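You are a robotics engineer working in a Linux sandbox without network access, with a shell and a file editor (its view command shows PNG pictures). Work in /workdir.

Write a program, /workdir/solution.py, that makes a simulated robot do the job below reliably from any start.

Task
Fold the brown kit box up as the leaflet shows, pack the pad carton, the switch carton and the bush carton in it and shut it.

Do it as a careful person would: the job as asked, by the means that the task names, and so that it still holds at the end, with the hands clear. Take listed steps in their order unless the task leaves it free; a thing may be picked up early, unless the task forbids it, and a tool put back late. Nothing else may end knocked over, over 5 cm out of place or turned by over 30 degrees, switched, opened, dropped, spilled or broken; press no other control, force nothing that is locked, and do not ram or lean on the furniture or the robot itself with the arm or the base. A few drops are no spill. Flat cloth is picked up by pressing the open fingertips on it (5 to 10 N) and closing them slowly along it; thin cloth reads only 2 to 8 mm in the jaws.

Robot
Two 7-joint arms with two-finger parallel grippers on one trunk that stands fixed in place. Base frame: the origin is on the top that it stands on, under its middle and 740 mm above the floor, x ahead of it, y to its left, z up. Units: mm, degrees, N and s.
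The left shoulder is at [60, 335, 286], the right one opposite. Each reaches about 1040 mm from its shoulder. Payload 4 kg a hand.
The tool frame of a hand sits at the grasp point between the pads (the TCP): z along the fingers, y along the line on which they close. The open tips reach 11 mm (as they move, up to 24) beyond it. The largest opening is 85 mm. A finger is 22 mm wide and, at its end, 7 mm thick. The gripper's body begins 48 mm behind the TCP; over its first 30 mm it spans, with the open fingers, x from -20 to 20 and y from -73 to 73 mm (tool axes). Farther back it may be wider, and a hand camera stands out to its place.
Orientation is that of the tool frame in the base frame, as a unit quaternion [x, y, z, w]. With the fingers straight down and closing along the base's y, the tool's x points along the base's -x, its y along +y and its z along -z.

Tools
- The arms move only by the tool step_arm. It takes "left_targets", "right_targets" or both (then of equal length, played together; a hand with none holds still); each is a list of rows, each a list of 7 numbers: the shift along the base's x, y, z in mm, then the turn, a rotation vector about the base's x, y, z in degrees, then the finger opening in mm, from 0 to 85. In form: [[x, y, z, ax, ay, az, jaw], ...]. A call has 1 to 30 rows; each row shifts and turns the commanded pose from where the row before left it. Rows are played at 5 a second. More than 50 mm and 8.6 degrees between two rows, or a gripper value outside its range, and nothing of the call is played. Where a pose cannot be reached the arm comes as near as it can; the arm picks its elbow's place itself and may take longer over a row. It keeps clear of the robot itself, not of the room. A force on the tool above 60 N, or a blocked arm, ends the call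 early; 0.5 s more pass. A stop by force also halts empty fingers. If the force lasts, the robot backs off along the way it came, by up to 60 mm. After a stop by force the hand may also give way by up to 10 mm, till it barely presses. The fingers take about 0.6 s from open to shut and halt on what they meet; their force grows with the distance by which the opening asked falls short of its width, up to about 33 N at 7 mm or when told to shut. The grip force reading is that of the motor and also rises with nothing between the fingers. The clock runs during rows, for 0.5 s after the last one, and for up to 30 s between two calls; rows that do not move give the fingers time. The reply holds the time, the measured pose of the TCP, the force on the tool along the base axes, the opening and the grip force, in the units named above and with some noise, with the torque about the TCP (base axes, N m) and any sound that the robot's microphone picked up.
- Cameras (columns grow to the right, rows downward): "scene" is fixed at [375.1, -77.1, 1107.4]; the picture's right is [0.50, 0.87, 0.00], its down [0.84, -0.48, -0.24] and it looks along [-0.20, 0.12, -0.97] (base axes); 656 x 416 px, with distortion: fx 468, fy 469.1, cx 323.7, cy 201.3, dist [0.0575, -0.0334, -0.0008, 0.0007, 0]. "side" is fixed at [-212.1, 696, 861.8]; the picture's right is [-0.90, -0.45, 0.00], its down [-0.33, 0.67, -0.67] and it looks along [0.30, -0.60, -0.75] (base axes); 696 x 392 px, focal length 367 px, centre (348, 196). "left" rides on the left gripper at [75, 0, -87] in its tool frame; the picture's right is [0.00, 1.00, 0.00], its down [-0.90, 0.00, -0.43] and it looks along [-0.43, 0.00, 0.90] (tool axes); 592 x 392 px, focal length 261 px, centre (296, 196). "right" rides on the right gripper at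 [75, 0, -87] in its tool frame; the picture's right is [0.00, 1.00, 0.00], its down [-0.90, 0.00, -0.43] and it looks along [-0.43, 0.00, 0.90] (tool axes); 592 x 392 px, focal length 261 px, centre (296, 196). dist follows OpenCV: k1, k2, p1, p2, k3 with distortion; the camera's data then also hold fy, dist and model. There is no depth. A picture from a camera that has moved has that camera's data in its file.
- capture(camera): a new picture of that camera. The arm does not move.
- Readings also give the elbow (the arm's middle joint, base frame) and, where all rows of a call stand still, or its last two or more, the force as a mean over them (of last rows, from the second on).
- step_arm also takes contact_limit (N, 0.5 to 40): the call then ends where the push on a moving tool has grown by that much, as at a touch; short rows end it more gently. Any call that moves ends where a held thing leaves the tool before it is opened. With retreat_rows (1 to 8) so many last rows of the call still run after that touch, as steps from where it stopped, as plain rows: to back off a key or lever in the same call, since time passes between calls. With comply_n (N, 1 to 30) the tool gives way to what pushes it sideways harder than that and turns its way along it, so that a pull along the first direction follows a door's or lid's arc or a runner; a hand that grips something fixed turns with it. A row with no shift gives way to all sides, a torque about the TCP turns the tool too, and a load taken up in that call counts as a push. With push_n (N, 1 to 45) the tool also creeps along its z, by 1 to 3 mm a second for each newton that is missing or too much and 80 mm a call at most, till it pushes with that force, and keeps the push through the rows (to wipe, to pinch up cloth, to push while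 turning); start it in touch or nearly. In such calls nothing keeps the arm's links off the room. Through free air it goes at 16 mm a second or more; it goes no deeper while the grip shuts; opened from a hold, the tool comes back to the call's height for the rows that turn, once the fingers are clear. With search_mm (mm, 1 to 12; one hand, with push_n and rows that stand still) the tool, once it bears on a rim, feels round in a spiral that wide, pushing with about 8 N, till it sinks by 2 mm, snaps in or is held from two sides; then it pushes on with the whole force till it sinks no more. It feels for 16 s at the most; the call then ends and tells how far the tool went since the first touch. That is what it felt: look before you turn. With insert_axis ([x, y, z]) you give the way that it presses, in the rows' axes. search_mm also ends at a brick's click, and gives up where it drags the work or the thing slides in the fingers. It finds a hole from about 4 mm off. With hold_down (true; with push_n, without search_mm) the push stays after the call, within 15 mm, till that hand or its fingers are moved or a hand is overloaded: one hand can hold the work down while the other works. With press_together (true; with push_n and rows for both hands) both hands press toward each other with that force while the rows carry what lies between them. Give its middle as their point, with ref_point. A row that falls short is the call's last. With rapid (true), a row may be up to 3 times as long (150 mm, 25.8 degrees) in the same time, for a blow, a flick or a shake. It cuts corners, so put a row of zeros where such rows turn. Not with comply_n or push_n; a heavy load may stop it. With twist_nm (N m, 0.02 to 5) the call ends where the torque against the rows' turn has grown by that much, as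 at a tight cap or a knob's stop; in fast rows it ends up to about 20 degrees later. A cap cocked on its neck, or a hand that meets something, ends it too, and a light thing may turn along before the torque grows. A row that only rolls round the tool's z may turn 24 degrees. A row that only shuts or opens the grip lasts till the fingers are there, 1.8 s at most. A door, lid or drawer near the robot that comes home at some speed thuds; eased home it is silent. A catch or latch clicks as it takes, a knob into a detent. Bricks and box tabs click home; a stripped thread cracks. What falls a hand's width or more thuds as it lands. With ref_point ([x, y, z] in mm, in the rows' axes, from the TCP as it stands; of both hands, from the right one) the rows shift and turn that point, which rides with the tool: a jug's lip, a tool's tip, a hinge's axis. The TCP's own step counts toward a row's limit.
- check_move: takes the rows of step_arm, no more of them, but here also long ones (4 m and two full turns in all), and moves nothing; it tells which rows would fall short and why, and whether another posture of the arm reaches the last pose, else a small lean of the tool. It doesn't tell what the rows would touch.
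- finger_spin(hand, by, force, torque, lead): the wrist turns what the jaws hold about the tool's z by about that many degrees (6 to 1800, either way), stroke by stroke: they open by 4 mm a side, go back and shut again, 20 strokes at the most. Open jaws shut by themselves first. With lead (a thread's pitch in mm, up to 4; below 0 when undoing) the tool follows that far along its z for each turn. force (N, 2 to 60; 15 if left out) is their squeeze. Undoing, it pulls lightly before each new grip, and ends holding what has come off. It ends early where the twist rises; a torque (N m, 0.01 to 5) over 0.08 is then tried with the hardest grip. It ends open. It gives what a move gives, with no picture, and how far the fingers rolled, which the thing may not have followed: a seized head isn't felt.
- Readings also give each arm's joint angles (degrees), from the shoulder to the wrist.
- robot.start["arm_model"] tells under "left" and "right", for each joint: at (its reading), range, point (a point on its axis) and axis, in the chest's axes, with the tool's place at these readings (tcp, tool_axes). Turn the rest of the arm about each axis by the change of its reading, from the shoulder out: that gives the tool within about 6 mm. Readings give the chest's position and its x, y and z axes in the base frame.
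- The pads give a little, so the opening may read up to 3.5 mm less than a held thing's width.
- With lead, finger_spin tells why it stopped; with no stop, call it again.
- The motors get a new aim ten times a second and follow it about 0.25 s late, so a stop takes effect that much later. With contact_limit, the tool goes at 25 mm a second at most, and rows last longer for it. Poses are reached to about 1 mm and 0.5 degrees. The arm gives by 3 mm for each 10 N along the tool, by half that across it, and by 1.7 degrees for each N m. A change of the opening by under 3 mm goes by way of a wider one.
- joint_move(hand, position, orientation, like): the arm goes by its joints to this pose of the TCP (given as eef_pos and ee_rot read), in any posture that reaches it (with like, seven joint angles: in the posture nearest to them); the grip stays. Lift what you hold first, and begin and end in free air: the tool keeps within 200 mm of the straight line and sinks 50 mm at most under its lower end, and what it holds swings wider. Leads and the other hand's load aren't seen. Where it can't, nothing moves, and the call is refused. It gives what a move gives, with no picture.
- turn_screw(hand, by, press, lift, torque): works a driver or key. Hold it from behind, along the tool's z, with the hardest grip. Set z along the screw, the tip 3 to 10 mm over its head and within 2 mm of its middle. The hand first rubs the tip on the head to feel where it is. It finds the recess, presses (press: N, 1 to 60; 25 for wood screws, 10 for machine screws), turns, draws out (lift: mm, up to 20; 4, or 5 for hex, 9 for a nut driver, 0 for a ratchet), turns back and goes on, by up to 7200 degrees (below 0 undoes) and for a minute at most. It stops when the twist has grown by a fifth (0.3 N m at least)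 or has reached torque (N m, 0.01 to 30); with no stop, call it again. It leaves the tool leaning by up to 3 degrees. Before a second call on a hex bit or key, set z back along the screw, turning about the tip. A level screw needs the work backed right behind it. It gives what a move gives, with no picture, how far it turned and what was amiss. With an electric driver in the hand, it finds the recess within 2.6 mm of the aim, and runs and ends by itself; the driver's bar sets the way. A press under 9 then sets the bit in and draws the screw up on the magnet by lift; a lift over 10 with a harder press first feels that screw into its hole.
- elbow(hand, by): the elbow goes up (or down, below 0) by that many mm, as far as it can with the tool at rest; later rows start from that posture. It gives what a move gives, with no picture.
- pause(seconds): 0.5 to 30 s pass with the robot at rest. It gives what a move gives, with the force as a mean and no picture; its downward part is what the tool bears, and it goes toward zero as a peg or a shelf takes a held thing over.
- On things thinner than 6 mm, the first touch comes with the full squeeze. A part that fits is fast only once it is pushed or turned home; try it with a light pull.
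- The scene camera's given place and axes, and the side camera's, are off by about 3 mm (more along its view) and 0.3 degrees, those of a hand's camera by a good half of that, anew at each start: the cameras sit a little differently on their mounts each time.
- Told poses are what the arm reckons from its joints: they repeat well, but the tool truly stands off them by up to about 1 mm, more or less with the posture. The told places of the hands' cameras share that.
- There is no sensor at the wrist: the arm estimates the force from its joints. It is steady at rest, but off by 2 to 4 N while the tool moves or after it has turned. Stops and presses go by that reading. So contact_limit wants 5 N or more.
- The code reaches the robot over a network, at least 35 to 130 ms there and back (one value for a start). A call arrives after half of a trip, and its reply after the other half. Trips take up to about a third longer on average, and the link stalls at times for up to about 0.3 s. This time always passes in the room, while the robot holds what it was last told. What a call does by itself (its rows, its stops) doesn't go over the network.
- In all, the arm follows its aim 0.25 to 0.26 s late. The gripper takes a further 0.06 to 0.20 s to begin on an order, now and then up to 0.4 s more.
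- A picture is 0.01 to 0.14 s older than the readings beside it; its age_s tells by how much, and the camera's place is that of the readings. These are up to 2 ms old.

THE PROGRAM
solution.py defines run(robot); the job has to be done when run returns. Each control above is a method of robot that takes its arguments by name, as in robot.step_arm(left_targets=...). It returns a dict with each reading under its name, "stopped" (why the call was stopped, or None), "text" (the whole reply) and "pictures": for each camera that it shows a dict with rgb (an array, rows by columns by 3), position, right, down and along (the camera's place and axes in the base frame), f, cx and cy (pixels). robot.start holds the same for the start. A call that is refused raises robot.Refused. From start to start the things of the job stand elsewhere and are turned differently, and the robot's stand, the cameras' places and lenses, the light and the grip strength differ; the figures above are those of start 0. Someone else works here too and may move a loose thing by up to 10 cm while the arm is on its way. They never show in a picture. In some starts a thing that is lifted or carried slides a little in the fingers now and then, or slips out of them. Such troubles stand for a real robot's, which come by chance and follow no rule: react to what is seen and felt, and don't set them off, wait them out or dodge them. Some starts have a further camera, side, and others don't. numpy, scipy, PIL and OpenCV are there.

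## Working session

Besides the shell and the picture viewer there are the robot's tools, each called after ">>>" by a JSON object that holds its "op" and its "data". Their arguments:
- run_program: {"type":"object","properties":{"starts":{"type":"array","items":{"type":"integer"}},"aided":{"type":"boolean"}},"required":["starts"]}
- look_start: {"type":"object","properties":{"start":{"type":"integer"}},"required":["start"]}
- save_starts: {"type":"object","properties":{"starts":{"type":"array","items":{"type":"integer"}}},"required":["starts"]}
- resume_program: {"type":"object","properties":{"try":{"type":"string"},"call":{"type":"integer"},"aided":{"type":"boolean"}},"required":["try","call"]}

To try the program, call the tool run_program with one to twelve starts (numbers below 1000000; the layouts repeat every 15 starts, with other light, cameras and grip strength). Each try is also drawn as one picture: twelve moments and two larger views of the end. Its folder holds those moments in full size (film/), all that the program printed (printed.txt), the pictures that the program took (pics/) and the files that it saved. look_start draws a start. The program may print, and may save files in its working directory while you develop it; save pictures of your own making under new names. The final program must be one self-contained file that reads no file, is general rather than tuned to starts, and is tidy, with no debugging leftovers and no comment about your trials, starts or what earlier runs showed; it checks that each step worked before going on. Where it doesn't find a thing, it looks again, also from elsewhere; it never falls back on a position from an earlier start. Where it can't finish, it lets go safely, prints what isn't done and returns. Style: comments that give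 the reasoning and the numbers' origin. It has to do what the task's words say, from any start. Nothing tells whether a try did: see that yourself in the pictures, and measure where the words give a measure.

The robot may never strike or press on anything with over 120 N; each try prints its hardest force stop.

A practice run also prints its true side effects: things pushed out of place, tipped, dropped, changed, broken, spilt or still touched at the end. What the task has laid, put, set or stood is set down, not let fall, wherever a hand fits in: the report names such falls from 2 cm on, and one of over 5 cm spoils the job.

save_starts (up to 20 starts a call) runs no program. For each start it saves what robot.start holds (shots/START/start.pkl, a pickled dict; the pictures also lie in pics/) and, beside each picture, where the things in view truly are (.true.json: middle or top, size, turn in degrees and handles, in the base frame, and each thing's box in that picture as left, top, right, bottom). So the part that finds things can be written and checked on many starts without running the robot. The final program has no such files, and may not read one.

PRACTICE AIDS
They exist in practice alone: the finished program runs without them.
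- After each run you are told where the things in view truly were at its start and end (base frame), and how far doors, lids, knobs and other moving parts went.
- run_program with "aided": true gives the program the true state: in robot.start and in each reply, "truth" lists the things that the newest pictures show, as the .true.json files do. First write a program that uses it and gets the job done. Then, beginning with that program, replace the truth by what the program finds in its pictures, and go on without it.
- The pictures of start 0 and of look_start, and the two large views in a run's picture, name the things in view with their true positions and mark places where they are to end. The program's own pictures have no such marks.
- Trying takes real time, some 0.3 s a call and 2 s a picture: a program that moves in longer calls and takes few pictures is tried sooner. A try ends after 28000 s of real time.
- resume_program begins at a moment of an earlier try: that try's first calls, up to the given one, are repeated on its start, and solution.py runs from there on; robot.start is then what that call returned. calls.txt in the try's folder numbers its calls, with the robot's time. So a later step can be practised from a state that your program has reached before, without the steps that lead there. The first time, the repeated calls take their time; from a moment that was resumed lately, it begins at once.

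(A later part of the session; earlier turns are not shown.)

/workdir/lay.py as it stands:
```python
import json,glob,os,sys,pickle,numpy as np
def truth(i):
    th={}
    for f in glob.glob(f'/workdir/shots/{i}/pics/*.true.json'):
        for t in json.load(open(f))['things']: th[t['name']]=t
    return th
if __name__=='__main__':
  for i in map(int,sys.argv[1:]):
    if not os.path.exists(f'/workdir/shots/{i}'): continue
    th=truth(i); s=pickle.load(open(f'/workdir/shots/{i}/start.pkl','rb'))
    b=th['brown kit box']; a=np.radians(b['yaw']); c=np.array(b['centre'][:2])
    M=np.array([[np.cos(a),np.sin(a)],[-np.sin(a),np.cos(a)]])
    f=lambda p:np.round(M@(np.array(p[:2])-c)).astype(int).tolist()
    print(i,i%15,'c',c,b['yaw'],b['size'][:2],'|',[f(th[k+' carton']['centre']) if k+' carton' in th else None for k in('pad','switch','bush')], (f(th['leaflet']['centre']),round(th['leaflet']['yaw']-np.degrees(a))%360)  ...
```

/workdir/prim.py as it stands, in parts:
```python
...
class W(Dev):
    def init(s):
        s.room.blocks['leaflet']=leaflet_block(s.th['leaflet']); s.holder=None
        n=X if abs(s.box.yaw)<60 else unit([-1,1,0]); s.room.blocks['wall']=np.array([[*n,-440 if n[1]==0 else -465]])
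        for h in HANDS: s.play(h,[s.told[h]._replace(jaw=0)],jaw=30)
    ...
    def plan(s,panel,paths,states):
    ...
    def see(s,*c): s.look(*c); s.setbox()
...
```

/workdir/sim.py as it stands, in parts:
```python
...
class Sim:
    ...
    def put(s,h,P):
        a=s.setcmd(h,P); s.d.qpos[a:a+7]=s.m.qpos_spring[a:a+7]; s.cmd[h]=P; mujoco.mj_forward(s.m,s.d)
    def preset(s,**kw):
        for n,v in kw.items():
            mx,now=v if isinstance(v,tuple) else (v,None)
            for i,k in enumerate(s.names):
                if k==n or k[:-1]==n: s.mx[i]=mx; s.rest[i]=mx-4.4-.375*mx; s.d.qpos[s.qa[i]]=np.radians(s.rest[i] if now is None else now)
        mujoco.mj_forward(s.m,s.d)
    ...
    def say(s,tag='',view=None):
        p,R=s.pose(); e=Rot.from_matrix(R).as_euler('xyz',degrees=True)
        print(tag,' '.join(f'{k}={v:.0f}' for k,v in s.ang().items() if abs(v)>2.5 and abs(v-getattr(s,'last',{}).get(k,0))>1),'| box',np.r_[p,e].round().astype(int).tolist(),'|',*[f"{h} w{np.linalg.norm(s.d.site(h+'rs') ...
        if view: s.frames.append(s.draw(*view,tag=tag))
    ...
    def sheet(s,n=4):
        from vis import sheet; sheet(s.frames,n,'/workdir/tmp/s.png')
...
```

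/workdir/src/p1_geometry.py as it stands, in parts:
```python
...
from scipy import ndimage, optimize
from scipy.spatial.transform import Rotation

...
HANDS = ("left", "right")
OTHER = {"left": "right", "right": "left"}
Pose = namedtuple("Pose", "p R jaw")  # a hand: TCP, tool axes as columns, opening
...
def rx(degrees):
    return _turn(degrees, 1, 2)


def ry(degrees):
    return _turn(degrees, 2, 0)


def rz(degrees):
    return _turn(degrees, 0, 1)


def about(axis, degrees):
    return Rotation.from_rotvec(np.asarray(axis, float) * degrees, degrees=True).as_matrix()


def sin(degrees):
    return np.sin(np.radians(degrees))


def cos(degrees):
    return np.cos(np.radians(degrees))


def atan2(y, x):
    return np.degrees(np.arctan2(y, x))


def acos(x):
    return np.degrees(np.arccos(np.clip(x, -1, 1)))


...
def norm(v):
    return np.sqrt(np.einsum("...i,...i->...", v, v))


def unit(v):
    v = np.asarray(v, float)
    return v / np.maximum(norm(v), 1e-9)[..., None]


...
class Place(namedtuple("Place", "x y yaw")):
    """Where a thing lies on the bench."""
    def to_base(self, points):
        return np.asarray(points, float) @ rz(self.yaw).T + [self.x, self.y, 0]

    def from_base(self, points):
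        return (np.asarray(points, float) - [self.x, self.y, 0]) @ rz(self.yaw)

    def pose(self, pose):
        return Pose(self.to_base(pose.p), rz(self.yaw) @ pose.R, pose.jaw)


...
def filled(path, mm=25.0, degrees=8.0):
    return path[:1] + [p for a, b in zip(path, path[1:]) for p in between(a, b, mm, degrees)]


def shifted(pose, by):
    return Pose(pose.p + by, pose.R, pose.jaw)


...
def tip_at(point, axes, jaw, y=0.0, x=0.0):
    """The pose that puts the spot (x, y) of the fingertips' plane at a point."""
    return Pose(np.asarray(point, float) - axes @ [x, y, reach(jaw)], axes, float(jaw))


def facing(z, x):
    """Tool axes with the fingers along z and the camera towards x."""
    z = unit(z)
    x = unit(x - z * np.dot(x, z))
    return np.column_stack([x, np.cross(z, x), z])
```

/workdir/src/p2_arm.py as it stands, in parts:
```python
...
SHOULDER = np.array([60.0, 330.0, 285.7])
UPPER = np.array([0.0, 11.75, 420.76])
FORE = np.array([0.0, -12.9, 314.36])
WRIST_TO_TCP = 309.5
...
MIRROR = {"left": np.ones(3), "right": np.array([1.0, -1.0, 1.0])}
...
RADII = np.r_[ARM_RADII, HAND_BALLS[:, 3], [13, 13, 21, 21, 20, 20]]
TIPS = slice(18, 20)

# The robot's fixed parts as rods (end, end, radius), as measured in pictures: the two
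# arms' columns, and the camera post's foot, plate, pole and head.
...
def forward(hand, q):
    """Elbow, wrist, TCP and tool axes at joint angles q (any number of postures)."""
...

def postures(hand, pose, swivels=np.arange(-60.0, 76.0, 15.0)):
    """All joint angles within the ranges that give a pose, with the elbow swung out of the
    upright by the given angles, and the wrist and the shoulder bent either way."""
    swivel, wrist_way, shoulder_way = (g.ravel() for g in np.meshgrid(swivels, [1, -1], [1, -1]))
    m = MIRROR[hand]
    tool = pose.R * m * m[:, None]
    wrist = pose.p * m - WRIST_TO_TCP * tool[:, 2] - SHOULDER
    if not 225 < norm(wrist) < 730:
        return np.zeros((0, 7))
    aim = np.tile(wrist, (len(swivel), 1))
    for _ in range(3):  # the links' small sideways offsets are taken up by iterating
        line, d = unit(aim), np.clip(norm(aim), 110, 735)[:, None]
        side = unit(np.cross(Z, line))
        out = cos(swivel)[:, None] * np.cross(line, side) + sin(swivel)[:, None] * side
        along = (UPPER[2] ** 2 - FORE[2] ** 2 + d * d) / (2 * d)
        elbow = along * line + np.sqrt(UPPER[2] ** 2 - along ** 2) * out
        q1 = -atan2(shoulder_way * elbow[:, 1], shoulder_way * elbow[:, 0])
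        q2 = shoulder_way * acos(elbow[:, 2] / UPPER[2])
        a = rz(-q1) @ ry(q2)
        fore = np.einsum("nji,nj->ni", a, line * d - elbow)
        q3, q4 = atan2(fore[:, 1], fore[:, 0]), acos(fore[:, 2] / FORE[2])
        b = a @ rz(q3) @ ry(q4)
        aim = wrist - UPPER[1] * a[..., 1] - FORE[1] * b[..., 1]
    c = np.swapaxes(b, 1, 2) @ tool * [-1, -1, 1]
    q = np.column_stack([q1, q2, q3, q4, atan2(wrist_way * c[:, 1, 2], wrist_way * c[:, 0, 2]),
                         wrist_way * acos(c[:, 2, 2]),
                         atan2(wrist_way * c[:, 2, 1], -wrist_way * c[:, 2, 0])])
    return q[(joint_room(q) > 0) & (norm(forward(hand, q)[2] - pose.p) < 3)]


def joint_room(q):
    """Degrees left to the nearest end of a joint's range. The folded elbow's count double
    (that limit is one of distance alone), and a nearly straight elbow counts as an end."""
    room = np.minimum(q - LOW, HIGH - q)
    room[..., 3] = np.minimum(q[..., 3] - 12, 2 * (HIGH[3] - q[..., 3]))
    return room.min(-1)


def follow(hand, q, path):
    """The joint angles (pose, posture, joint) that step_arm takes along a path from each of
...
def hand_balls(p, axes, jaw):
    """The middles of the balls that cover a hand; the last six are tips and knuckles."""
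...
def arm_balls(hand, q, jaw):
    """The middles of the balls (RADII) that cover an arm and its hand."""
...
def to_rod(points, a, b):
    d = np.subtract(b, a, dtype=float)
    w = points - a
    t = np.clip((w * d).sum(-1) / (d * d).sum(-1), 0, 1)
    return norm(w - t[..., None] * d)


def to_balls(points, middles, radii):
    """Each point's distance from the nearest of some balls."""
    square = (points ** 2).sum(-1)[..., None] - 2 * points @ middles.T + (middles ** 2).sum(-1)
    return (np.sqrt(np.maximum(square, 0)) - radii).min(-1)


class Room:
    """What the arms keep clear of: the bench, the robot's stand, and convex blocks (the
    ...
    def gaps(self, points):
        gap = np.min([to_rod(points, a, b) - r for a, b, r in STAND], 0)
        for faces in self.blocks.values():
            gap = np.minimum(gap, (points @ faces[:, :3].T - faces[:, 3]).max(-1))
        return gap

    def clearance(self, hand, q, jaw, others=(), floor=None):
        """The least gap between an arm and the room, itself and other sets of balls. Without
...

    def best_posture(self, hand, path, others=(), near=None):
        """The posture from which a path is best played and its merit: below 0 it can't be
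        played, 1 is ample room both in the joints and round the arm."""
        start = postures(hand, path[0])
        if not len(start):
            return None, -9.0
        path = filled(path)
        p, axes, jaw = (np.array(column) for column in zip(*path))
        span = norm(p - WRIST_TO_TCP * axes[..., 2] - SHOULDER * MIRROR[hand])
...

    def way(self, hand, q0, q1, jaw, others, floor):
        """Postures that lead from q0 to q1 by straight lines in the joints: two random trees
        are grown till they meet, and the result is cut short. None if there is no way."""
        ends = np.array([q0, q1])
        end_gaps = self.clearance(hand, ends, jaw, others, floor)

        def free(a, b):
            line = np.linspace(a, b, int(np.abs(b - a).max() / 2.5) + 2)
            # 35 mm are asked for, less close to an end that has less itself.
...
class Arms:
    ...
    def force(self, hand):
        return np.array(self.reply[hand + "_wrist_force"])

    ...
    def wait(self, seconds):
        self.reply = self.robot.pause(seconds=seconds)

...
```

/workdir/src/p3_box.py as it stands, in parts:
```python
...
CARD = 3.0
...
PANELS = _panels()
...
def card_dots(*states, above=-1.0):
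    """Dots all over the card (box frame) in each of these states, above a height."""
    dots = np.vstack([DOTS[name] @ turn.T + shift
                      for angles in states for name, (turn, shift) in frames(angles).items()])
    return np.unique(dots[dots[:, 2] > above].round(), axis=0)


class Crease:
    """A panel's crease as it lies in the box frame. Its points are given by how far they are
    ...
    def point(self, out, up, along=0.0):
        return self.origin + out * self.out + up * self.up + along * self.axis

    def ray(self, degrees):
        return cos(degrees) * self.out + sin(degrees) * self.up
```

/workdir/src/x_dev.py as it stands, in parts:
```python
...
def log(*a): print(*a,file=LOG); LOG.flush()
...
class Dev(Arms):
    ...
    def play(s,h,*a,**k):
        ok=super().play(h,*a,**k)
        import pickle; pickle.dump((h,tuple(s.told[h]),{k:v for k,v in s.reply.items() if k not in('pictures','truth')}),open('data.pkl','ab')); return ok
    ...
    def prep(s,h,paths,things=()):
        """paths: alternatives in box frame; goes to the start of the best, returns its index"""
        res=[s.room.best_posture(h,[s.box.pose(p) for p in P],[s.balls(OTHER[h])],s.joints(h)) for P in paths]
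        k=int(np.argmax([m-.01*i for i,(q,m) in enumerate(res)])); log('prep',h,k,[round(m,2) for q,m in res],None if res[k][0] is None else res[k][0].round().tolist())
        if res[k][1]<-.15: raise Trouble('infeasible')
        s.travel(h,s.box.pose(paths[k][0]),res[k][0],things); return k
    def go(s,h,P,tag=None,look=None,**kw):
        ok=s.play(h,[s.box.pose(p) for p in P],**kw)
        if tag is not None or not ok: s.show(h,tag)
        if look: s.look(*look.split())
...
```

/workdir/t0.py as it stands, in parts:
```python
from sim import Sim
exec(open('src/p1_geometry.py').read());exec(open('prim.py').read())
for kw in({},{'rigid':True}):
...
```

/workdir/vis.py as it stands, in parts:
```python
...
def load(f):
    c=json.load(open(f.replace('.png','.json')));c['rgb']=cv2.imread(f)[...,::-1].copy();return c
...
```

```bash
cd /workdir; for d in $(ls -d runs/* | tail -2); do echo $d; cat $d/log.txt; done
```

```text
runs/016_start11
prep left 0 [1.0] [18.0, 40.0, 49.0, 117.0, -27.0, 64.0, -150.0]
free t9 l err [0.0, 0.3, 0.1] F [0, 1, 1] w 0.0 /0
z6 t10 l err [-0.3, 0.1, 5.2] F [-1, 1, 14] w 0.0 /0
z12 t11 l err [-0.2, 0.1, 10.9] F [1, 2, 32] w 0.0 /0
push t14 l err [-0.2, 0.1, 11.0] F [1, 2, 30] w 0.0 /0
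after t15 l err [-0.2, 0.1, 11.0] F [1, 2, 30] w 0.0 /0
up t17 l err [0.2, 0.2, 1.5] F [0, 1, 1] w 0.0 /0
real 10.28611445426941 0.557632329
prep left 0 [1.0] [-37.0, 38.0, 25.0, 131.0, 128.0, -62.0, -2.0]
free t31 l err [-0.2, -0.0, 0.1] F [1, 1, 0] w 0.0 /0
z6 t33 l err [-0.3, -0.0, 5.3] F [2, 2, 16] w 0.0 /0
z12 t34 l err [-0.1, 0.1, 11.1] F [3, 2, 32] w 0.0 /0
push t36 l err [-0.1, 0.1, 11.0] F [4, 1, 31] w 0.0 /0
after t38 l err [-0.1, 0.1, 11.0] F [4, 1, 32] w 0.0 /0
up t40 l err [0.5, 0.3, 0.6] F [0, 0, 0] w 0.0 /0
real 27.56558895111084 0.616015593
prep right 0 [1.0] [94.0, 65.0, 51.0, 58.0, -45.0, 49.0, -4.0]
free t59 r err [0.1, -0.2, 0.1] F [-2, 6, 0] w 0.0 /0
z6 t60 r err [0.8, -0.8, 5.4] F [-3, 7, 7] w 0.0 /0
z12 t61 r err [1.2, -1.0, 11.2] F [-6, 8, 12] w 0.0 /0
push t64 r err [3.2, -2.4, 11.0] F [-12, 13, 30] w 0.0 /0
after t65 r err [3.4, -2.6, 11.0] F [-12, 13, 30] w 0.0 /0
up t67 r err [0.2, 0.0, -14.1] F [-3, 5, 0] w 0.0 /0
real 51.23559260368347 0.67695985
prep right 0 [1.0] [98.0, 58.0, 36.0, 80.0, -26.0, 12.0, -15.0]
free t73 r err [-0.0, 0.2, -0.2] F [-2, 5, 0] w 0.0 /0
z6 t74 r err [1.1, -0.3, 5.5] F [-5, 7, 8] w 0.0 /0
z12 t75 r err [1.6, -0.9, 11.3] F [-7, 8, 14] w 0.0 /0
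push t78 r err [4.0, -2.3, 10.8] F [-12, 12, 29] w 0.0 /0
after t80 r err [4.0, -2.3, 10.8] F [-12, 12, 29] w 0.0 /0
up t82 r err [-0.1, -0.2, -14.7] F [-3, 5, 0] w 0.0 /0
real 63.9690260887146 0.730858788
    ->  box 316 392 2 108.0 0
prep left 0 [1.0] [-150.0, -45.0, -108.0, 130.0, -60.0, 51.0, -117.0]
pressed t96 l err [0.3, -0.5, 8.3] F [-2, 5, 25] w 0.0 /0
moved t99 l err [0.0, 0.0, 0.0] F [-1, 2, 3] w 0.0 /0 stopped in row 9 (left hand): the force on the tool passed its limit at 60 N (the readings are from after the stop); the commanded pose is now the measured one
    ->  box 341 400 2 108.0 0
[ -0. -26.   0.]
prep left 0 [1.0] [-148.0, -58.0, -99.0, 126.0, -67.0, 65.0, -112.0]
pressed t105 l err [0.5, -0.8, 7.2] F [0, 4, 19] w 72.0 /70
moved t107 l err [4.6, -2.1, 6.5] F [7, 2, 20] w 72.4 /70
    ->  box 348 378 2 107.0 0
[-23.   0.   0.]
prep left 0 [1.0] [-149.0, -47.0, -112.0, 126.0, -60.0, 52.0, -122.0]
pressed t117 l err [0.5, -0.2, 6.9] F [-1, 5, 20] w 72.0 /70
moved t119 l err [1.2, -2.2, 6.6] F [-1, 2, 17] w 72.0 /70
    ->  box 348 378 2 107.0 0
[0. 0. 0.]
real 96.10102963447571 0.891308352
runs/016_start7
prep left 0 [1.0] [27.0, 57.0, 83.0, 130.0, -54.0, 86.0, -152.0]
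free t12 l err [0.0, 0.3, -0.1] F [1, 0, 1] w 0.0 /0
z6 t13 l err [0.1, 0.5, 5.2] F [2, -1, 16] w 0.0 /0
z12 t14 l err [0.1, 0.5, 11.0] F [4, 0, 33] w 0.0 /0
push t17 l err [0.1, 0.5, 11.0] F [4, 0, 30] w 0.0 /0
after t19 l err [0.1, 0.5, 11.0] F [3, 0, 30] w 0.0 /0
up t21 l err [0.4, 0.2, 2.2] F [0, -1, -1] w 0.0 /0
real 12.663259983062744 0.625571614
prep left 0 [-9.0] None
TROUBLE infeasible
```

```bash
cd /workdir && python3 - <<'E'
import pickle
f=open('runs/016_start11/data.pkl','rb');D=[]
try:
    while 1: D.append(pickle.load(f))
except EOFError: pass
for h,t,r in D:
    if 94<r['time_s']<102: print(r['time_s'],r['left_joint angles'],r['left_eef_pos'],r['left_elbow'],r['right_eef_pos'],r['right_elbow'])
E
cat > e.py <<'E'
def exp(d):
    d.init(); h='left'; sg=1
    for tilt,jaw,F,mm in((25,0,5,5),(25,0,15,5),(25,0,15,2),(25,0,15,20),(0,0,15,5),(0,70,15,5),(25,70,12,5)):
        R=facing(-(cos(tilt)*Z-sin(tilt)*Y),Y)
        p=tip_at((-20,-60,3),R,jaw,0,-11*(tilt>0)); d.prep(h,[[shifted(p,30*Z),p]]); d.go(h,[shifted(p,2*Z)],'free',rest=2); dz=(1+F*.36)*Z
        d.go(h,[shifted(p,-dz)],'pressed',rest=2)
        d.go(h,[shifted(p,sg*30*X-dz)],'moved',mm=mm); d.play(h,[shifted(d.told[h],30*Z)],mm=20); b=d.box; d.see(h); log((tilt,jaw,F,mm),b.from_base([*d.box[:2],0]).round()); sg=-sg
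E
./build src/x_dev.py prim.py e.py
```

```text
96.1 [-153.0, -52.1, -112.2, 132.2, -71.2, 50.6, -107.0] [354.4, 404.8, 26.5] [353.0, 165.0, 540.0] [384.3, 233.6, 804.0] [102.0, -269.1, 700.1]
98.6 [-154.3, -54.1, -112.5, 125.7, -68.2, 53.8, -112.8] [385.5, 415.0, 27.2] [364.1, 168.0, 528.1] [384.5, 233.8, 803.8] [102.0, -269.1, 700.1]
99.8 [-150.3, -48.6, -105.8, 123.6, -58.7, 57.8, -119.5] [385.6, 415.5, 77.0] [331.1, 159.9, 560.0] [384.3, 234.2, 803.6] [102.0, -269.1, 700.1]
```

>>> {"op": "run_program", "data": {"starts": [7], "aided": true}}

```text
start 7: the program ran to its end; ended at 89 s after 59 calls; force stops 0; side effects: none; picture: runs/017_start7/film.png
truly, at the start (base frame, mm): brown kit box middle [300.0, 343.0, 2.0], turned 154.0 degrees; pad carton middle [535.0, 515.0, 10.0], turned -132.0 degrees; brown kit box inside top [300.0, 342.0, 3.0], turned 154.0 degrees; switch carton middle [350.0, 633.0, 13.0], turned -20.0 degrees; bush carton middle [431.0, 579.0, 10.0], turned -130.0 degrees; leaflet middle [503.0, 133.0, 133.0], turned -126.0 degrees; brown kit box left lid wing middle [302.0, 92.0, 2.0], turned to 0.0 degrees (shut 90.0, open 0.0); brown kit box left back ear middle [361.0, 188.0, 2.0], turned to 0.0 degrees (shut 90.0, open 0.0); brown kit box lid middle [202.0, 145.0, 2.0], turned to 0.0 degrees (shut 90.0, open 0.0); brown kit box inner wall middle [377.0, 498.0, 2.0], turned to -0.0 degrees (shut 90.0, open 0.0); brown kit box lid flap middle [156.0, 52.0, 2.0], turned to 0.0 degrees (shut 90.0, open 0.0); brown kit box wall top middle [364.0, 472.0, 2.0], turned to -0.0 degrees (shut 90.0, open 0.0); brown kit box front wall middle [351.0, 445.0, 2.0], turned to -0.0 degrees (shut 90.0, open 0.0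); brown kit box back wall middle [250.0, 242.0, 2.0], turned to -0.0 degrees (shut 90.0, open 0.0); brown kit box right front ear middle [240.0, 499.0, 2.0], turned to -0.0 degrees (shut 90.0, open 0.0); brown kit box left side middle [411.0, 289.0, 2.0], turned to 0.0 degrees (shut 90.0, open 0.0)
truly, at the end (base frame, mm): brown kit box middle [281.0, 353.0, 2.0], turned 156.0 degrees; pad carton middle [535.0, 515.0, 10.0], turned -132.0 degrees; brown kit box inside top [280.0, 351.0, 3.0], turned 156.0 degrees; switch carton middle [350.0, 633.0, 13.0], turned -20.0 degrees; brown kit box front wall middle [328.0, 456.0, 2.0], turned to 0.0 degrees (shut 90.0, open 0.0); brown kit box wall top middle [340.0, 484.0, 2.0], turned to 0.0 degrees (shut 90.0, open 0.0); brown kit box inner wall middle [352.0, 510.0, 2.0], turned to -0.0 degrees (shut 90.0, open 0.0); brown kit box left front ear middle [439.0, 405.0, 2.0], turned to 0.0 degrees (shut 90.0, open 0.0); brown kit box left side middle [394.0, 302.0, 2.0], turned to 0.2 degrees (shut 90.0, open 0.0); brown kit box right front ear middle [215.0, 506.0, 2.0], turned to 0.0 degrees (shut 90.0, open 0.0); brown kit box right side middle [169.0, 403.0, 2.0], turned to 0.3 degrees (shut 90.0, open 0.0); brown kit box back wall middle [235.0, 250.0, 2.0], turned to -0.0 degrees (shut 90.0, open 0.0); brown kit box left back ear middle [347.0, 200.0, 2.0], turned to 0.1 degrees (shut 90.0, open 0.0); brown kit box right back ear middle [123.0, 301.0, 2.0], turned to 0.2 degrees (shut 90.0, open 0.0); leaflet middle [503.0, 133.0, 133.0], turned -126.0 degrees; brown kit box left lid wing middle [292.0, 102.0, 2.0], turned to 0.2 degrees (shut 90.0, open 0.0)
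truly, parts that move: brown kit box left lid wing turns from 90 (shut) to 0 (open) degrees: 0 at the start, 0 to 0.2 on the way, 0.2 at the end; brown kit box left back ear turns from 90 (shut) to 0 (open) degrees: 0 at the start, 0 to 0.1 on the way, 0.1 at the end; brown kit box lid turns from 90 (shut) to 0 (open) degrees: 0 at the start, -0.1 to 0 on the way, 0 at the end; brown kit box inner wall turns from 90 (shut) to 0 (open) degrees: -0 at the start, -0 to -0 on the way, -0 at the end; brown kit box lid flap turns from 90 (shut) to 0 (open) degrees: 0 at the start, 0 to 0 on the way, 0 at the end; brown kit box wall top turns from 90 (shut) to 0 (open) degrees: -0 at the start, -0 to -0 on the way, 0 at the end; brown kit box front wall turns from 90 (shut) to 0 (open) degrees: -0 at the start, -0 to 0.1 on the way, 0 at the end; brown kit box back wall turns from 90 (shut) to 0 (open) degrees: -0 at the start, -0 to 0.1 on the way, -0 at the end
```

```bash
cd /workdir; ./lg
```

```text
prep left 0 [1.0] [18.0, 62.0, 76.0, 120.0, -58.0, 87.0, -153.0]
free t12 l err [-0.3, -0.1, -0.1] F [1, -2, 1] w 0.0 /0
pressed t13 l err [-0.4, 0.1, 2.3] F [1, 1, 6] w 0.0 /0
moved t15 l err [-0.5, -0.5, 2.3] F [-3, 0, 5] w 0.0 /0
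    ->  box 282 351 2 156.0 0
(25, 0, 5, 5) [20.  1.  0.]
prep left 0 [1.0] [16.0, 61.0, 76.0, 123.0, -58.0, 86.0, -150.0]
free t19 l err [0.2, 0.5, -0.0] F [0, -1, 1] w 0.0 /0
pressed t20 l err [0.1, 0.1, 5.6] F [2, 0, 17] w 0.0 /0
moved t22 l err [2.0, -1.1, 5.6] F [9, -1, 18] w 0.0 /0
    ->  box 301 343 2 154.0 0
(25, 0, 15, 5) [-21.  -0.   0.]
prep left 0 [1.0] [18.0, 62.0, 76.0, 120.0, -58.0, 87.0, -153.0]
free t26 l err [0.2, 0.1, -0.4] F [0, 0, 1] w 0.0 /0
pressed t27 l err [-0.4, 0.1, 5.7] F [2, 2, 15] w 0.0 /0
moved t31 l err [-3.8, -1.1, 5.6] F [-6, 0, 16] w 0.0 /0
    ->  box 282 351 2 156.0 0
(25, 0, 15, 2) [21.  1.  0.]
prep left 0 [1.0] [16.0, 61.0, 76.0, 123.0, -58.0, 86.0, -150.0]
free t34 l err [-0.2, 0.3, -0.1] F [1, -2, 1] w 0.0 /0
pressed t36 l err [-0.6, -0.0, 5.6] F [1, 2, 15] w 0.0 /0
moved t37 l err [2.2, -0.3, 5.6] F [9, -1, 16] w 0.0 /0
    ->  box 300 343 2 154.0 0
(25, 0, 15, 20) [-20.  -0.   0.]
prep left 0 [1.0] [-35.0, 30.0, -30.0, 134.0, -143.0, -24.0, -91.0]
free t52 l err [0.3, 0.5, -0.2] F [2, 0, 1] w 0.0 /0
pressed t53 l err [0.0, 0.3, 6.0] F [2, 2, 18] w 0.0 /0
moved t55 l err [-5.9, -1.0, 5.7] F [-7, 2, 16] w 0.0 /0
    ->  box 283 352 2 156.0 0
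(0, 0, 15, 5) [19. -1.  0.]
prep left 0 [0.73] [-59.0, 49.0, -67.0, 136.0, -110.0, -47.0, -126.0]
free t68 l err [-0.0, 0.5, -0.3] F [1, 0, 0] w 69.9 /70
pressed t69 l err [-0.3, 0.2, 5.3] F [1, 2, 16] w 71.8 /70
moved t71 l err [3.6, 0.2, 5.1] F [8, 1, 15] w 71.8 /70
    ->  box 296 346 2 155.0 0
(0, 70, 15, 5) [-14.   0.   0.]
prep left 0 [1.0] [-71.0, 65.0, -72.0, 118.0, -134.0, -60.0, -91.0]
free t83 l err [-0.2, 0.4, 0.2] F [1, 0, 1] w 69.9 /70
pressed t84 l err [-0.2, -0.1, 4.5] F [2, 2, 14] w 71.0 /70
moved t86 l err [-2.4, -0.5, 4.0] F [-6, 0, 10] w 71.8 /70
    ->  box 281 353 2 156.0 0
(25, 70, 12, 5) [17. -0.  0.]
```

```bash
cd /workdir
python3 - <<'E'
s=open('src/p2_arm.py').read()
a=s.index("def postures("); b=s.index("def joint_room")
s=s[:a]+'''def postures(hand, p, axes, swivels):
    """Joint angles (..., posture, joint) for any number of poses, with the elbow swung out of
    the upright by each of some angles and the wrist bent either way. A pose out of reach gets
    an elbow that is past its range."""
    m, swivel = MIRROR[hand], np.asarray(swivels, float)[:, None]
    tool = (axes * m * m[:, None])[..., None, :, :]
    aim = wrist = p[..., None, :] * m - WRIST_TO_TCP * tool[..., 2] - SHOULDER
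    for _ in range(3):  # the links' small sideways offsets are taken up by iterating
        line, d = unit(aim), np.clip(norm(aim), 110, 735)[..., None]
        side = unit(np.cross(Z, line))
        along = (UPPER[2] ** 2 - FORE[2] ** 2 + d * d) / (2 * d)
        elbow = along * line + np.sqrt(UPPER[2] ** 2 - along ** 2) * (
            cos(swivel) * np.cross(line, side) + sin(swivel) * side)
        q1, q2 = -atan2(elbow[..., 1], elbow[..., 0]), acos(elbow[..., 2] / UPPER[2])
        a = rz(-q1) @ ry(q2)
        fore = np.einsum("...ji,...j->...i", a, line * d - elbow)
        q3, q4 = atan2(fore[..., 1], fore[..., 0]), acos(fore[..., 2] / FORE[2])
        b = a @ rz(q3) @ ry(q4)
        aim = wrist - UPPER[1] * a[..., 1] - FORE[1] * b[..., 1]
    c = np.swapaxes(b, -1, -2) @ tool * [-1, -1, 1]
    return np.concatenate([np.stack(
        [q1, q2, q3, q4, atan2(way * c[..., 1, 2], way * c[..., 0, 2]), way * acos(c[..., 2, 2]),
         atan2(way * c[..., 2, 1], -way * c[..., 2, 0])], -1) for way in (1, -1)], -2)


def compliance(hand, q):
    """How far the TCP gives (mm) for each newton. The joints' stiffness was fitted to trial
    pushes: 760 N m per radian for the four large ones, 470 for the wrist's."""
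    jacobian = (forward(hand, q + 0.01 * np.eye(7))[2] - forward(hand, q)[2]).T / np.radians(0.01)
    return jacobian / np.repeat([760e3, 470e3], [4, 3]) @ jacobian.T


'''+s[b:]
a=s.index("    def best_posture("); b=s.index("    def way(")
s=s[:a]+'''    def merit(self, hand, q, jaw, others=()):
        """How good a run of postures (step, ..., joint) is: below 0 it can't be played, at 1
        there is ample room both in the joints and round the arm."""
        leap = np.abs(np.diff(q, axis=0, prepend=q[:1])).max((0, -1))
        merit = np.minimum((joint_room(q).min(0) - 3) / 17, np.minimum((100 - leap) / 40, 1))
        fit = merit > 0
        if fit.any():
            jaw = np.broadcast_to(jaw, q.shape[:-1])
            gap = self.clearance(hand, q[:, fit], jaw[:, fit], others).min(0)
            merit[fit] = np.minimum(merit[fit], (gap - 6) / 34)
        return merit

    def options(self, hand, paths, others=(), swivels=(-35, 0, 35)):
        """The ways in which an arm could play any of some paths (a Pose of arrays: step, path),
        reckoned with the elbow's swing held fixed: each one's path, postures and merit."""
        span = norm(paths.p - WRIST_TO_TCP * paths.R[..., 2] - SHOULDER * MIRROR[hand])
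        near = np.nonzero((span.min(0) > 240) & (span.max(0) < 730))[0]
        q = postures(hand, paths.p[:, near], paths.R[:, near], swivels)
        merit = self.merit(hand, q, paths.jaw[:, near, None], others)
        path, posture = np.nonzero(merit > 0)
        return Options(near[path], q[:, path, posture], merit[path, posture])

    def rehearse(self, hand, q, path, others=()):
        """The postures that an arm will really go through along a path, and their merit."""
        path = filled(path)
        trace, miss = follow(hand, [q], path)
        merit = self.merit(hand, trace, np.array([[pose.jaw] for pose in path]), others)
        leap = np.abs(np.diff(trace, axis=0, prepend=trace[:1])).max()
        return trace[:, 0], min(merit[0], 2 - miss[0], (40 - leap) / 20)

'''+s[b:]
s=s.replace("TIPS = slice(18, 20)\n","TIPS = slice(18, 20)\nOptions = namedtuple(\"Options\", \"path q merit\")\n")
s=s.replace('''    d = np.subtract(b, a, dtype=float)
    w = points - a
    t = np.clip((w * d).sum(-1) / (d * d).sum(-1), 0, 1)
''','''    d, w = np.subtract(b, a, dtype=float), points - a
    t = np.clip(np.einsum("...i,...i->...", w, d) / norm(d) ** 2, 0, 1)
''')
s=s.replace('''    square = (points ** 2).sum(-1)[..., None] - 2 * points @ middles.T + (middles ** 2).sum(-1)
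    return (np.sqrt(np.maximum(square, 0)) - radii).min(-1)
''','''    return (cdist(points.reshape(-1, 3), middles) - radii).min(-1).reshape(points.shape[:-1])
''')
open('src/p2_arm.py','w').write(s)
s=open('src/p1_geometry.py').read()
s=s.replace("from scipy.spatial.transform","from scipy.spatial.distance import cdist\nfrom scipy.spatial.transform")
s=s.replace("def shifted(",'''def stacked(paths):
    """Paths of equal length as one Pose of arrays (step, path, ...)."""
    return Pose(*(np.array([[pose[k] for pose in step] for step in zip(*paths)]) for k in range(3)))


def shifted(''')
open('src/p1_geometry.py','w').write(s)
E
cat > src/p4_jobs.py <<'E'
# ---------------------------------------------------------------- the folds

class Pusher:
    """Shut fingers that push a panel with their flank, the stiff way of the fingers. They lean
    along the crease as wanted, and 4 degrees inward so that the leading edge is the lowest."""

    def __init__(self, crease, along, lean, flip):
        self.crease, self.along = crease, along
        self.axes = facing(-cos(lean) * crease.ray(94) - sin(lean) * crease.axis, flip * crease.ray(4))
        self.corner = -7 * np.sign(round(self.axes[:, 1] @ crease.up, 3)), -11 * flip

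    def at(self, out, up):
        return tip_at(self.crease.point(out, up, self.along), self.axes, 0, *self.corner)

    def on_edge(self, length, angle, gap=0.0):
        """The flank against the edge of a rising panel, with the tips 16 mm below it."""
        return self.at((length - 3) * cos(angle) + CARD / 2 * sin(angle) + gap,
                       max(0, length * sin(angle) - 16))

    def on_face(self, radius, angle):
        return self.at(radius * cos(angle) + CARD / 2 * sin(angle),
                       radius * sin(angle) - CARD / 2 * cos(angle))


class Sweeper:
    """Shut fingers that swing an ear round, 38 mm from its crease and 28 mm down from its top."""

    def __init__(self, crease, axes):
        self.crease, self.axes = crease, axes
        self.hull = np.array([[x, y * way, z] for x in (-11, 11) for way in (-1, 1)
                              for y, z in ((7, 0), (13, -8), (13, -30))]) @ axes.T

    def at(self, angle, gap=0.0):
        c, ahead = self.crease, self.crease.ray(angle + 90)
        touch = c.point(0, 0, 24 * np.sign(c.axis[2])) + 38 * c.ray(angle)
        return tip_at(touch - ((self.hull @ ahead).max() + CARD / 2 + gap) * ahead, self.axes, 0)


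def pressing(spot, azimuth, tilt, flip):
    """Shut fingers that press on a spot with an edge of their tips, leaning to an azimuth."""
    away = rz(azimuth) @ X
    return tip_at(spot, facing(-cos(tilt) * Z - sin(tilt) * away, -flip * away), 0, 0, -11 * flip)


def _holds(xs, ys):
    return [[shifted(pose, 75 * Z), pose] for pose in (
        pressing((x, y, CARD), azimuth, tilt, flip) for x in xs for y in ys
        for azimuth in range(0, 360, 30) for tilt, flip in ((25, 1), (25, -1), (42, 1)))]


HOLDS = {"floor": _holds((-35, 0, 35), (-30, 35)), "lid": _holds((-30, 0, 30), (185, 215))}
HOLD_STACKS = {panel: stacked(paths) for panel, paths in HOLDS.items()}


class Job:
    """A piece of work for one hand while the other holds a panel down: the ways to do it, each
    one's main poses (box frame), and the states that the card goes through."""

    def __init__(self, hold, ways, outline, states):
        self.hold, self.ways, self.paths = hold, ways, [outline(way) for way in ways]
        self.stack, self.card = stacked(self.paths), card_dots(*states)
        self.raised = self.card[self.card[:, 2] > 8]
        if hold:
            balls = hand_balls(*HOLD_STACKS[hold])[1]
            self.hold_merit = (to_balls(balls, self.raised, CARD / 2) - RADII[9:]).min(1) / 12


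def pushers(crease, alongs):
    return [Pusher(crease, along, lean, flip)
            for lean in (0, 15, -15, 30, -30) for along in alongs for flip in (1, -1)]


def sweep(angles, name, top):
    return [{**angles, name: angle} for angle in np.linspace(0, top, 6)]


def fold_job(angles, name, length, top):
    return Job(PANELS[name].parent, pushers(Crease(name, angles), (0, 30, -30)), lambda way: [
        way.at(length + 10, 85), way.at(length + 10, 0), way.on_edge(length, 45),
        way.on_edge(length, 90), way.on_face(length - 16, top)], sweep(angles, name, top))


def ear_job(angles, name, top):
    ways = [Sweeper(Crease(name, angles), about(rz(azimuth) @ X, tilt) @ facing(-Z, rz(roll) @ X))
            for tilt, azimuth in [(0, 0)] + [(22, a) for a in range(0, 360, 45)]
            for roll in (0, 90, 180, 270)]
    return Job("floor", ways, lambda way: [shifted(way.at(0, 10), 65 * Z), way.at(0, 10),
                                           way.at(60), way.at(110), way.at(top)],
               sweep(angles, name, top))


Plan = namedtuple("Plan", "merit hand way q hold hold_q")


def plans(room, job, place, now=None, enough=1.0, cache=None):
    """Ways to share a job out between the arms with the box at a place, the best first.
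    Of equally good ones, those that move the joints least from where they are now are liked."""
    def effort(hand, q):
        return 0 * q[..., 0] if now is None else np.abs(q - now[hand]).max(-1) / 1500

    found, cache = [], {} if cache is None else cache
    for hand in HANDS:
        other = OTHER[hand]
        work = room.options(hand, place.pose(job.stack))
        if not len(work.path):
            continue
        if (other, job.hold) not in cache:
            holds = room.options(other, place.pose(HOLD_STACKS[job.hold]))
            cache[other, job.hold] = holds, arm_balls(other, holds.q[1], 0.0)
        holds, hold_balls = cache[other, job.hold]
        hold_merit = np.minimum(holds.merit, job.hold_merit[holds.path])
        cost = effort(hand, work.q[0]) + 0.15 * work.path / len(job.ways)
        best = 0.0
        for k in np.argsort(cost - work.merit)[:12]:
            usable = np.nonzero(hold_merit > max(best - 0.2, 0))[0]
            if not len(usable) or work.merit[k] < best - 0.2 or (now is None and best >= enough):
                break
            balls = arm_balls(hand, work.q[:, k], job.stack.jaw[:, work.path[k]])
            gap = (to_balls(hold_balls[usable], balls.reshape(-1, 3), np.tile(RADII, len(balls)))
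                   - RADII).min(1)
            merit = np.minimum(np.minimum(hold_merit[usable], work.merit[k]), (gap - 8) / 34)
            liking = merit - cost[k] - effort(other, holds.q[1, usable])
            i = usable[liking.argmax()]
            best = max(best, merit[liking.argmax()])
            found.append((liking.max(), Plan(merit[liking.argmax()], hand, work.path[k], work.q[0, k],
                                             holds.path[i], holds.q[0, i])))
        if now is None and best >= enough:
            break
    return [plan for _, plan in sorted(found, key=lambda f: -f[0]) if plan.merit > 0]


E
cat > t1.py <<'E'
import glob,time
for f in sorted(glob.glob('src/p*.py')): exec(open(f).read())
from lay import truth
def leaflet_block(t):
    pl=Place(*t['centre'][:2],t['yaw']); F=[]
    for n,p in((X,(210,0,0)),(-X,(-210,0,0)),(Y,(0,97,0)),(Z,(0,0,265)),(unit([0,-265,180]),(0,-97,0))):
        n=rz(pl.yaw)@n; F.append([*n,n@pl.to_base(p)])
    return np.array(F)
A={};J={}
for n in('left side','right side'): J[n]=fold_job(A,n,53.2,134); A={**A,n:76}
for n in('left front ear','right front ear'): J[n]=ear_job(A,n,158); A={**A,n:92}
J['front']=fold_job(A,'front wall',111,90); A={**A,'left side':90,'right side':90,'front wall':90,'wall top':90,'inner wall':90}
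for n in('left back ear','right back ear'): J[n]=ear_job(A,n,158); A={**A,n:92}
for n in('left wing','right wing','flap'): J[n]=fold_job(A,n,44,160); A={**A,n:95}
J['back']=fold_job(A,'back wall',216,95)
def room_of(i):
    t=truth(i); r=Room(); b=t['brown kit box']; pl=Place(*b['centre'][:2],b['yaw'])
    r.blocks['leaflet']=leaflet_block(t.get('leaflet',{'centre':[-190,100],'yaw':90}))
    r.blocks['wall']=np.array([[1,0,0,-440]]) if abs(pl.yaw)<60 else np.array([[-.707,.707,0,-465]]); return r,pl
def row(r,pl):
    c={}; out=[]
    for n,j in J.items():
        g=r.gaps(pl.to_base(j.raised)).min(); p=plans(r,j,pl,cache=c); out.append(('%s%.1f'%(p[0].hand[0],p[0].merit) if p else '----')+('*' if g<0 else ' '))
    return ' '.join(out)
if __name__=='__main__':
  print(list(J))
  for i in(0,2,8,9,10,12,13,1,3,19,5,6,7,11,14):
    t=time.time(); r,pl=room_of(i); print('%2d'%i,row(r,pl),round(time.time()-t,1))
  for i,P in((0,[(200,0,0),(200,-100,0),(200,100,0),(230,-40,0),(240,0,-10)]),(7,[(340,420,150),(400,430,135),(360,400,135),(440,480,135)])):
    for p in P: print(row(room_of(i)[0],Place(*p)),p)
E
python3 t1.py
```

```text
['left side', 'right side', 'left front ear', 'right front ear', 'front', 'left back ear', 'right back ear', 'left wing', 'right wing', 'flap', 'back']
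 0 ----* l0.4  ----* l1.0  ----* r0.1  r0.3  ----* ----  ----  ----* 0.4
 2 l1.0* r1.0* ----* r1.0* r0.8* ----* r0.9  r0.6* r0.1* l0.6* r0.8* 1.2
 8 r1.0* l1.0  r0.5  l1.0  r0.9* ----  r0.8  l0.9  l1.0  l1.0  l1.0  0.8
 9 r1.0* l1.0  ----  l1.0  l1.0  ----  r1.0  l0.1* l0.9  l1.0  l1.0  0.8
10 ----* l0.6* ----* l1.0  r0.1* r0.3  r0.1  ----  ----* ----  ----* 0.4
12 r0.3* l0.7* ----* l1.0* l0.7* ----* r0.4  l0.5* l0.1* l0.1* l0.8* 0.6
13 r1.0* l1.0  ----  l1.0  l1.0  ----  r0.9  l0.5  l1.0  l1.0  l1.0  0.7
 1 r0.3  l1.0* l1.0* l1.0* l1.0* r1.0* ----* r0.3  ----* r0.6* r1.0* 0.8
 3 ----  l0.3* l0.6* l0.7* l1.0* r0.8  ----  ----  r1.0  ----* ----* 0.7
19 r1.0  l1.0  l0.9  l1.0  l1.0  r1.0  ----  ----  ----* ----* ----* 0.4
 5 l1.0  l0.9* l1.0* l1.0* l1.0* r1.0* ----* ----  r0.0* r0.6* r0.9* 0.7
 6 r1.0  l1.0* l0.8* l1.0* l1.0* r1.0* ----* l0.3  ----* r0.6* r1.0* 0.6
 7 l0.4  l0.9  l1.0  l1.0  l1.0  r1.0  r0.0  ----  r1.0  r0.7  r1.0  0.9
11 r1.0  l1.0  l0.8  l1.0  l1.0  r1.0  l0.6  r0.0  ----* ----* ----* 0.6
14 r1.0  l0.9* l1.0* l1.0* l1.0* r1.0* ----* l0.2  r0.3* r0.5* r0.6* 0.7
----  l0.8  l0.5  l0.9  l1.0  l0.3  r0.8  r0.9* r0.6  l0.9  l0.8  (200, 0, 0)
l0.6  l0.9  l0.6  r1.0  l1.0  ----  r0.9  r1.0  l0.6  l0.9  r0.8  (200, -100, 0)
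r0.6  l1.0  ----  l1.0  l1.0  r0.4  r0.8  ----* l0.7* l0.9* l0.9* (200, 100, 0)
----  l1.0  l1.0  l1.0  l1.0  l0.8  r0.8  l0.9  r0.6  l0.9  l0.8  (230, -40, 0)
r0.2  l1.0  r0.6  l1.0  l1.0  r1.0  l0.9  r0.9  l0.6  l1.0  l0.8  (240, 0, -10)
l0.6  l1.0  l1.0  l1.0  l1.0  r1.0  r0.2  l0.1  ----  r0.7  ----  (340, 420, 150)
----  l1.0  l1.0  l1.0  l1.0  r1.0  r0.8  r0.9  l0.5* r0.7  ----  (400, 430, 135)
r0.0  l1.0  l0.6  l1.0  l1.0  r0.9  l0.4  r1.0  ----* r0.6  r0.9  (360, 400, 135)
l0.4  l1.0  l1.0  l1.0  l1.0  r1.0  ----  r0.8  l0.9  r0.7  ----  (440, 480, 135)
```

```bash
cd /workdir && cat > t2.py <<'E'
import glob,pickle
for f in sorted(glob.glob('src/p[12]*.py')): exec(open(f).read())
A=[];b=[]
for fn in sorted(glob.glob('runs/*/data.pkl')):
    f=open(fn,'rb');D=[]
    try:
        while 1: D.append(pickle.load(f))
    except EOFError: pass
    bias={}
    for h,t,r in D:
        q=np.array(r[h+'_joint angles']); e=np.array(r[h+'_eef_pos'])-t[0]; F=np.array(r[h+'_wrist_force'])
        if norm(e)<.8: bias[h]=F; continue
        if h not in bias or r['stopped'] or 'push' in r['text'] or 'hold' in r['text']: continue
        F=F-bias[h]
        if norm(F)<5 or t[2]>1 or (h=='right' and F[2]>25 and e[2]<12): continue
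        J=(forward(h,q+.01*np.eye(7))[2]-forward(h,q)[2]).T/np.radians(.01); tt=J*(J.T@F)/1e6; z=t[1][:,2]
        A.append(np.c_[tt[:,:4].sum(1),tt[:,4:].sum(1),F-z*(z@F),z*(z@F)]); b+=list(e)
A=np.vstack(A); c=np.linalg.lstsq(A,b,rcond=None)[0]; print(c,len(b)//3,np.std(A@c-b)); print(np.c_[(A@c).reshape(-1,3),np.reshape(b,(-1,3))].round(1)[::2])
E
python3 t2.py
```

```text
[0.91974059 0.05129484 0.30161624 0.29532757] 24 0.7172391537633942
[[ 0.9 -0.2  4.8 -0.1 -0.3  5.2]
 [ 0.6  0.3 10.2 -0.1 -0.2 11. ]
 [ 0.5  0.1 11.5 -0.  -0.1 11.1]
 [ 0.1  1.2  5.1  0.5  1.   5.4]
 [ 0.7  0.9  6.4 -0.   1.2  5.5]
 [ 0.4 -1.1  8.8  0.4  0.4  8.3]
 [ 0.6  0.7 10.9 -0.3 -0.3 11. ]
 [-0.4 -1.2  1.7  0.3 -0.2  2.3]
 [-0.1  0.1  5.7 -0.1 -0.   5.6]
 [-0.7 -0.4  5.1  0.3 -0.2  5.7]
 [-0.1 -2.1  5.   0.5 -0.2  5.6]
 [ 1.6 -0.5  6.3 -0.2 -0.3  6. ]]
```

```bash
cd /workdir && python3 - <<'E'
s=open('src/p2_arm.py').read()
a=s.index("def compliance("); b=s.index("def joint_room")
s=s[:a]+'''def compliance(hand, q):
    """How far the TCP gives (mm) for each newton: the 0.3 mm of the robot's description, and
    more at full stretch, where the four large joints yield (1100 N m a radian, as measured)."""
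    levers = (forward(hand, q + 0.01 * np.eye(7)[:4])[2] - forward(hand, q)[2]) / np.radians(0.01)
    return 0.3 * np.eye(3) + levers.T @ levers / 1100e3


'''+s[b:]
open('src/p2_arm.py','w').write(s)
E
cat > t0.py <<'E'
from sim import Sim
import glob,sys
for f in sorted(glob.glob('src/p[1-4]*.py')): exec(open(f).read())
def roll_path(lean=0,flip=1,tilt=0):
    R=rx(tilt)@facing(-cos(lean)*Z-sin(lean)*X,flip*X); s=np.sign(R[1,1])
    def at(v,z,jaw,back=0): return tip_at((0,v,z),R,jaw,s*(jaw/2+back),-11*np.sign(round(R[2,0],3)))
    P=[at(-86.5-108*cos(t)-1.5*sin(t),111*sin(t)-16,60,11) for t in(50,60,70,80,90)]
    P+=[at(-86.5+r*sin(t)-1.5*cos(t),54.6+r*cos(t)+1.5*sin(t),60,7) for t,r in((15,40),(30,40),(45,40),(60,41),(75,42),(90,43))]
    P+=[at(v,z,v+88+g) for v,z,g in((-51,45,8),(-54,35,3),(-60,27,1),(-70,23,0))]+[at(-83,23,0)]
    return P
s=Sim(mu_t=.5,mu_p=.75)
s.preset(side=128,fear=float(sys.argv[1]),front=(90,50))
hp=pressing((0,35,3),90,42,1); s.put('b',shifted(hp,20*Z)); s.wait(.5); s.go(b=[shifted(hp,-12*Z)])
P=roll_path(); s.put('a',shifted(P[0],[0,-20,30])); s.wait(.5); V=(0,8,(0,-80,60),2)
for i,p in enumerate(P):
    s.go(a=[p],v=40,wait=0.05)
    if i>3: s.say(str(i),V if i>4 else None)
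s.go(a=[P[-1]._replace(jaw=30),shifted(P[-1]._replace(jaw=30),50*Z)]); s.say('end',V)
s.sheet(4)
E
python3 t0.py 153
```

```text
4 front=88 sideR=76 fearR=91 sideL=76 fearL=91 | box [0, 0, 1, 0, 0, 0] | a w59 curl-0 b w2 curl-0 Fmax34 table-floor:13 table-back:19 brpad-floor:16 blpad-floor:15 alf-inner:2 
5 front=93 top=6 inner=5 fearR=102 fearL=102 | box [0, 0, 1, 0, 0, 0] | a w59 curl-0 b w2 curl-0 Fmax34 table-floor:14 table-back:9 brpad-floor:5 blpad-floor:14 front-sideR:4 front-fearR:1 front-sideL:3 front-fearL:1 alf-inner:3 
6 top=15 inner=7 fearR=104 fearL=103 | box [0, 0, 1, 0, 0, 0] | a w59 curl-0 b w2 curl-0 Fmax34 table-floor:15 table-back:17 brpad-floor:16 blpad-floor:15 front-sideR:10 front-fearR:1 front-sideL:9 front-fearL:1 alf-inner:4 
7 top=27 | box [0, 1, 1, 0, 0, 0] | a w59 curl-0 b w2 curl-0 Fmax33 table-floor:18 table-back:16 brpad-floor:16 blpad-floor:16 front-sideR:10 front-sideL:10 alf-inner:4 
8 top=38 fearR=106 fearL=106 | box [0, 1, 1, 0, 0, 0] | a w59 curl5 b w2 curl-0 Fmax33 table-floor:14 table-back:19 brpad-floor:16 blpad-floor:15 front-sideR:10 front-sideL:9 top-fearR:1 top-fearL:1 alf-inner:4 
9 top=45 fearR=109 fearL=109 | box [0, 1, 1, 0, 0, 0] | a w62 curl14 b w2 curl-0 Fmax32 table-floor:15 table-back:20 brpad-floor:17 blpad-floor:16 front-sideR:11 front-sideL:11 inner-fearR:2 inner-fearL:2 alf-inner:5 
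10 top=44 sideR=76 fearR=106 sideL=76 fearL=106 | box [0, 1, 1, 0, 0, 0] | a w68 curl23 b w2 curl-0 Fmax33 table-floor:17 table-back:20 brpad-floor:16 blpad-floor:16 front-sideR:3 front-sideL:3 inner-fearL:1 alf-inner:4 
11 top=55 inner=8 sideR=79 fearR=108 sideL=79 fearL=108 | box [0, 1, 1, 0, 0, 0] | a w59 curl26 b w2 curl-0 Fmax32 table-floor:17 table-back:19 brpad-floor:16 blpad-floor:15 front-sideR:2 front-sideL:2 inner-fearR:1 inner-fearL:1 alf-inner:5 
12 front=90 top=69 sideR=83 sideL=83 | box [0, 1, 1, 0, 0, 0] | a w53 curl29 b w2 curl-0 Fmax32 table-floor:18 table-back:19 brpad-floor:16 blpad-floor:15 inner-fearR:1 inner-fearL:1 alf-inner:6 
13 front=89 top=79 sideR=87 sideL=87 | box [0, 1, 1, 0, 0, 0] | a w48 curl31 b w2 curl-0 Fmax35 table-floor:31 table-back:15 brpad-floor:16 blpad-floor:17 arpad-front:6 inner-fearR:3 inner-fearL:3 alf-inner:8 
14 top=84 sideR=89 fearR=104 sideL=89 fearL=104 | box [0, 1, 1, 0, 0, 0] | a w42 curl34 b w2 curl-0 Fmax51 table-floor:32 table-back:14 brpad-floor:15 blpad-floor:15 arpad-front:7 inner-fearR:3 inner-fearL:3 alf-inner:10 
15 front=90 top=88 inner=6 sideR=90 fearR=100 sideL=90 fearL=100 | box [0, 1, 1, 0, 0, 0] | a w32 curl40 b w2 curl-0 Fmax40 table-floor:30 table-back:14 brpad-floor:15 blpad-floor:15 arpad-front:34 top-fearR:8 top-fearL:8 inner-fearR:9 inner-fearL:9 alf-inner:36 
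end front=84 top=61 inner=3 sideR=77 sideL=77 | box [0, 1, 1, 0, 0, 0] | a w28 curl1 b w2 curl-0 Fmax40 table-floor:19 table-back:15 brpad-floor:16 blpad-floor:16 alpad-inner:2 
```

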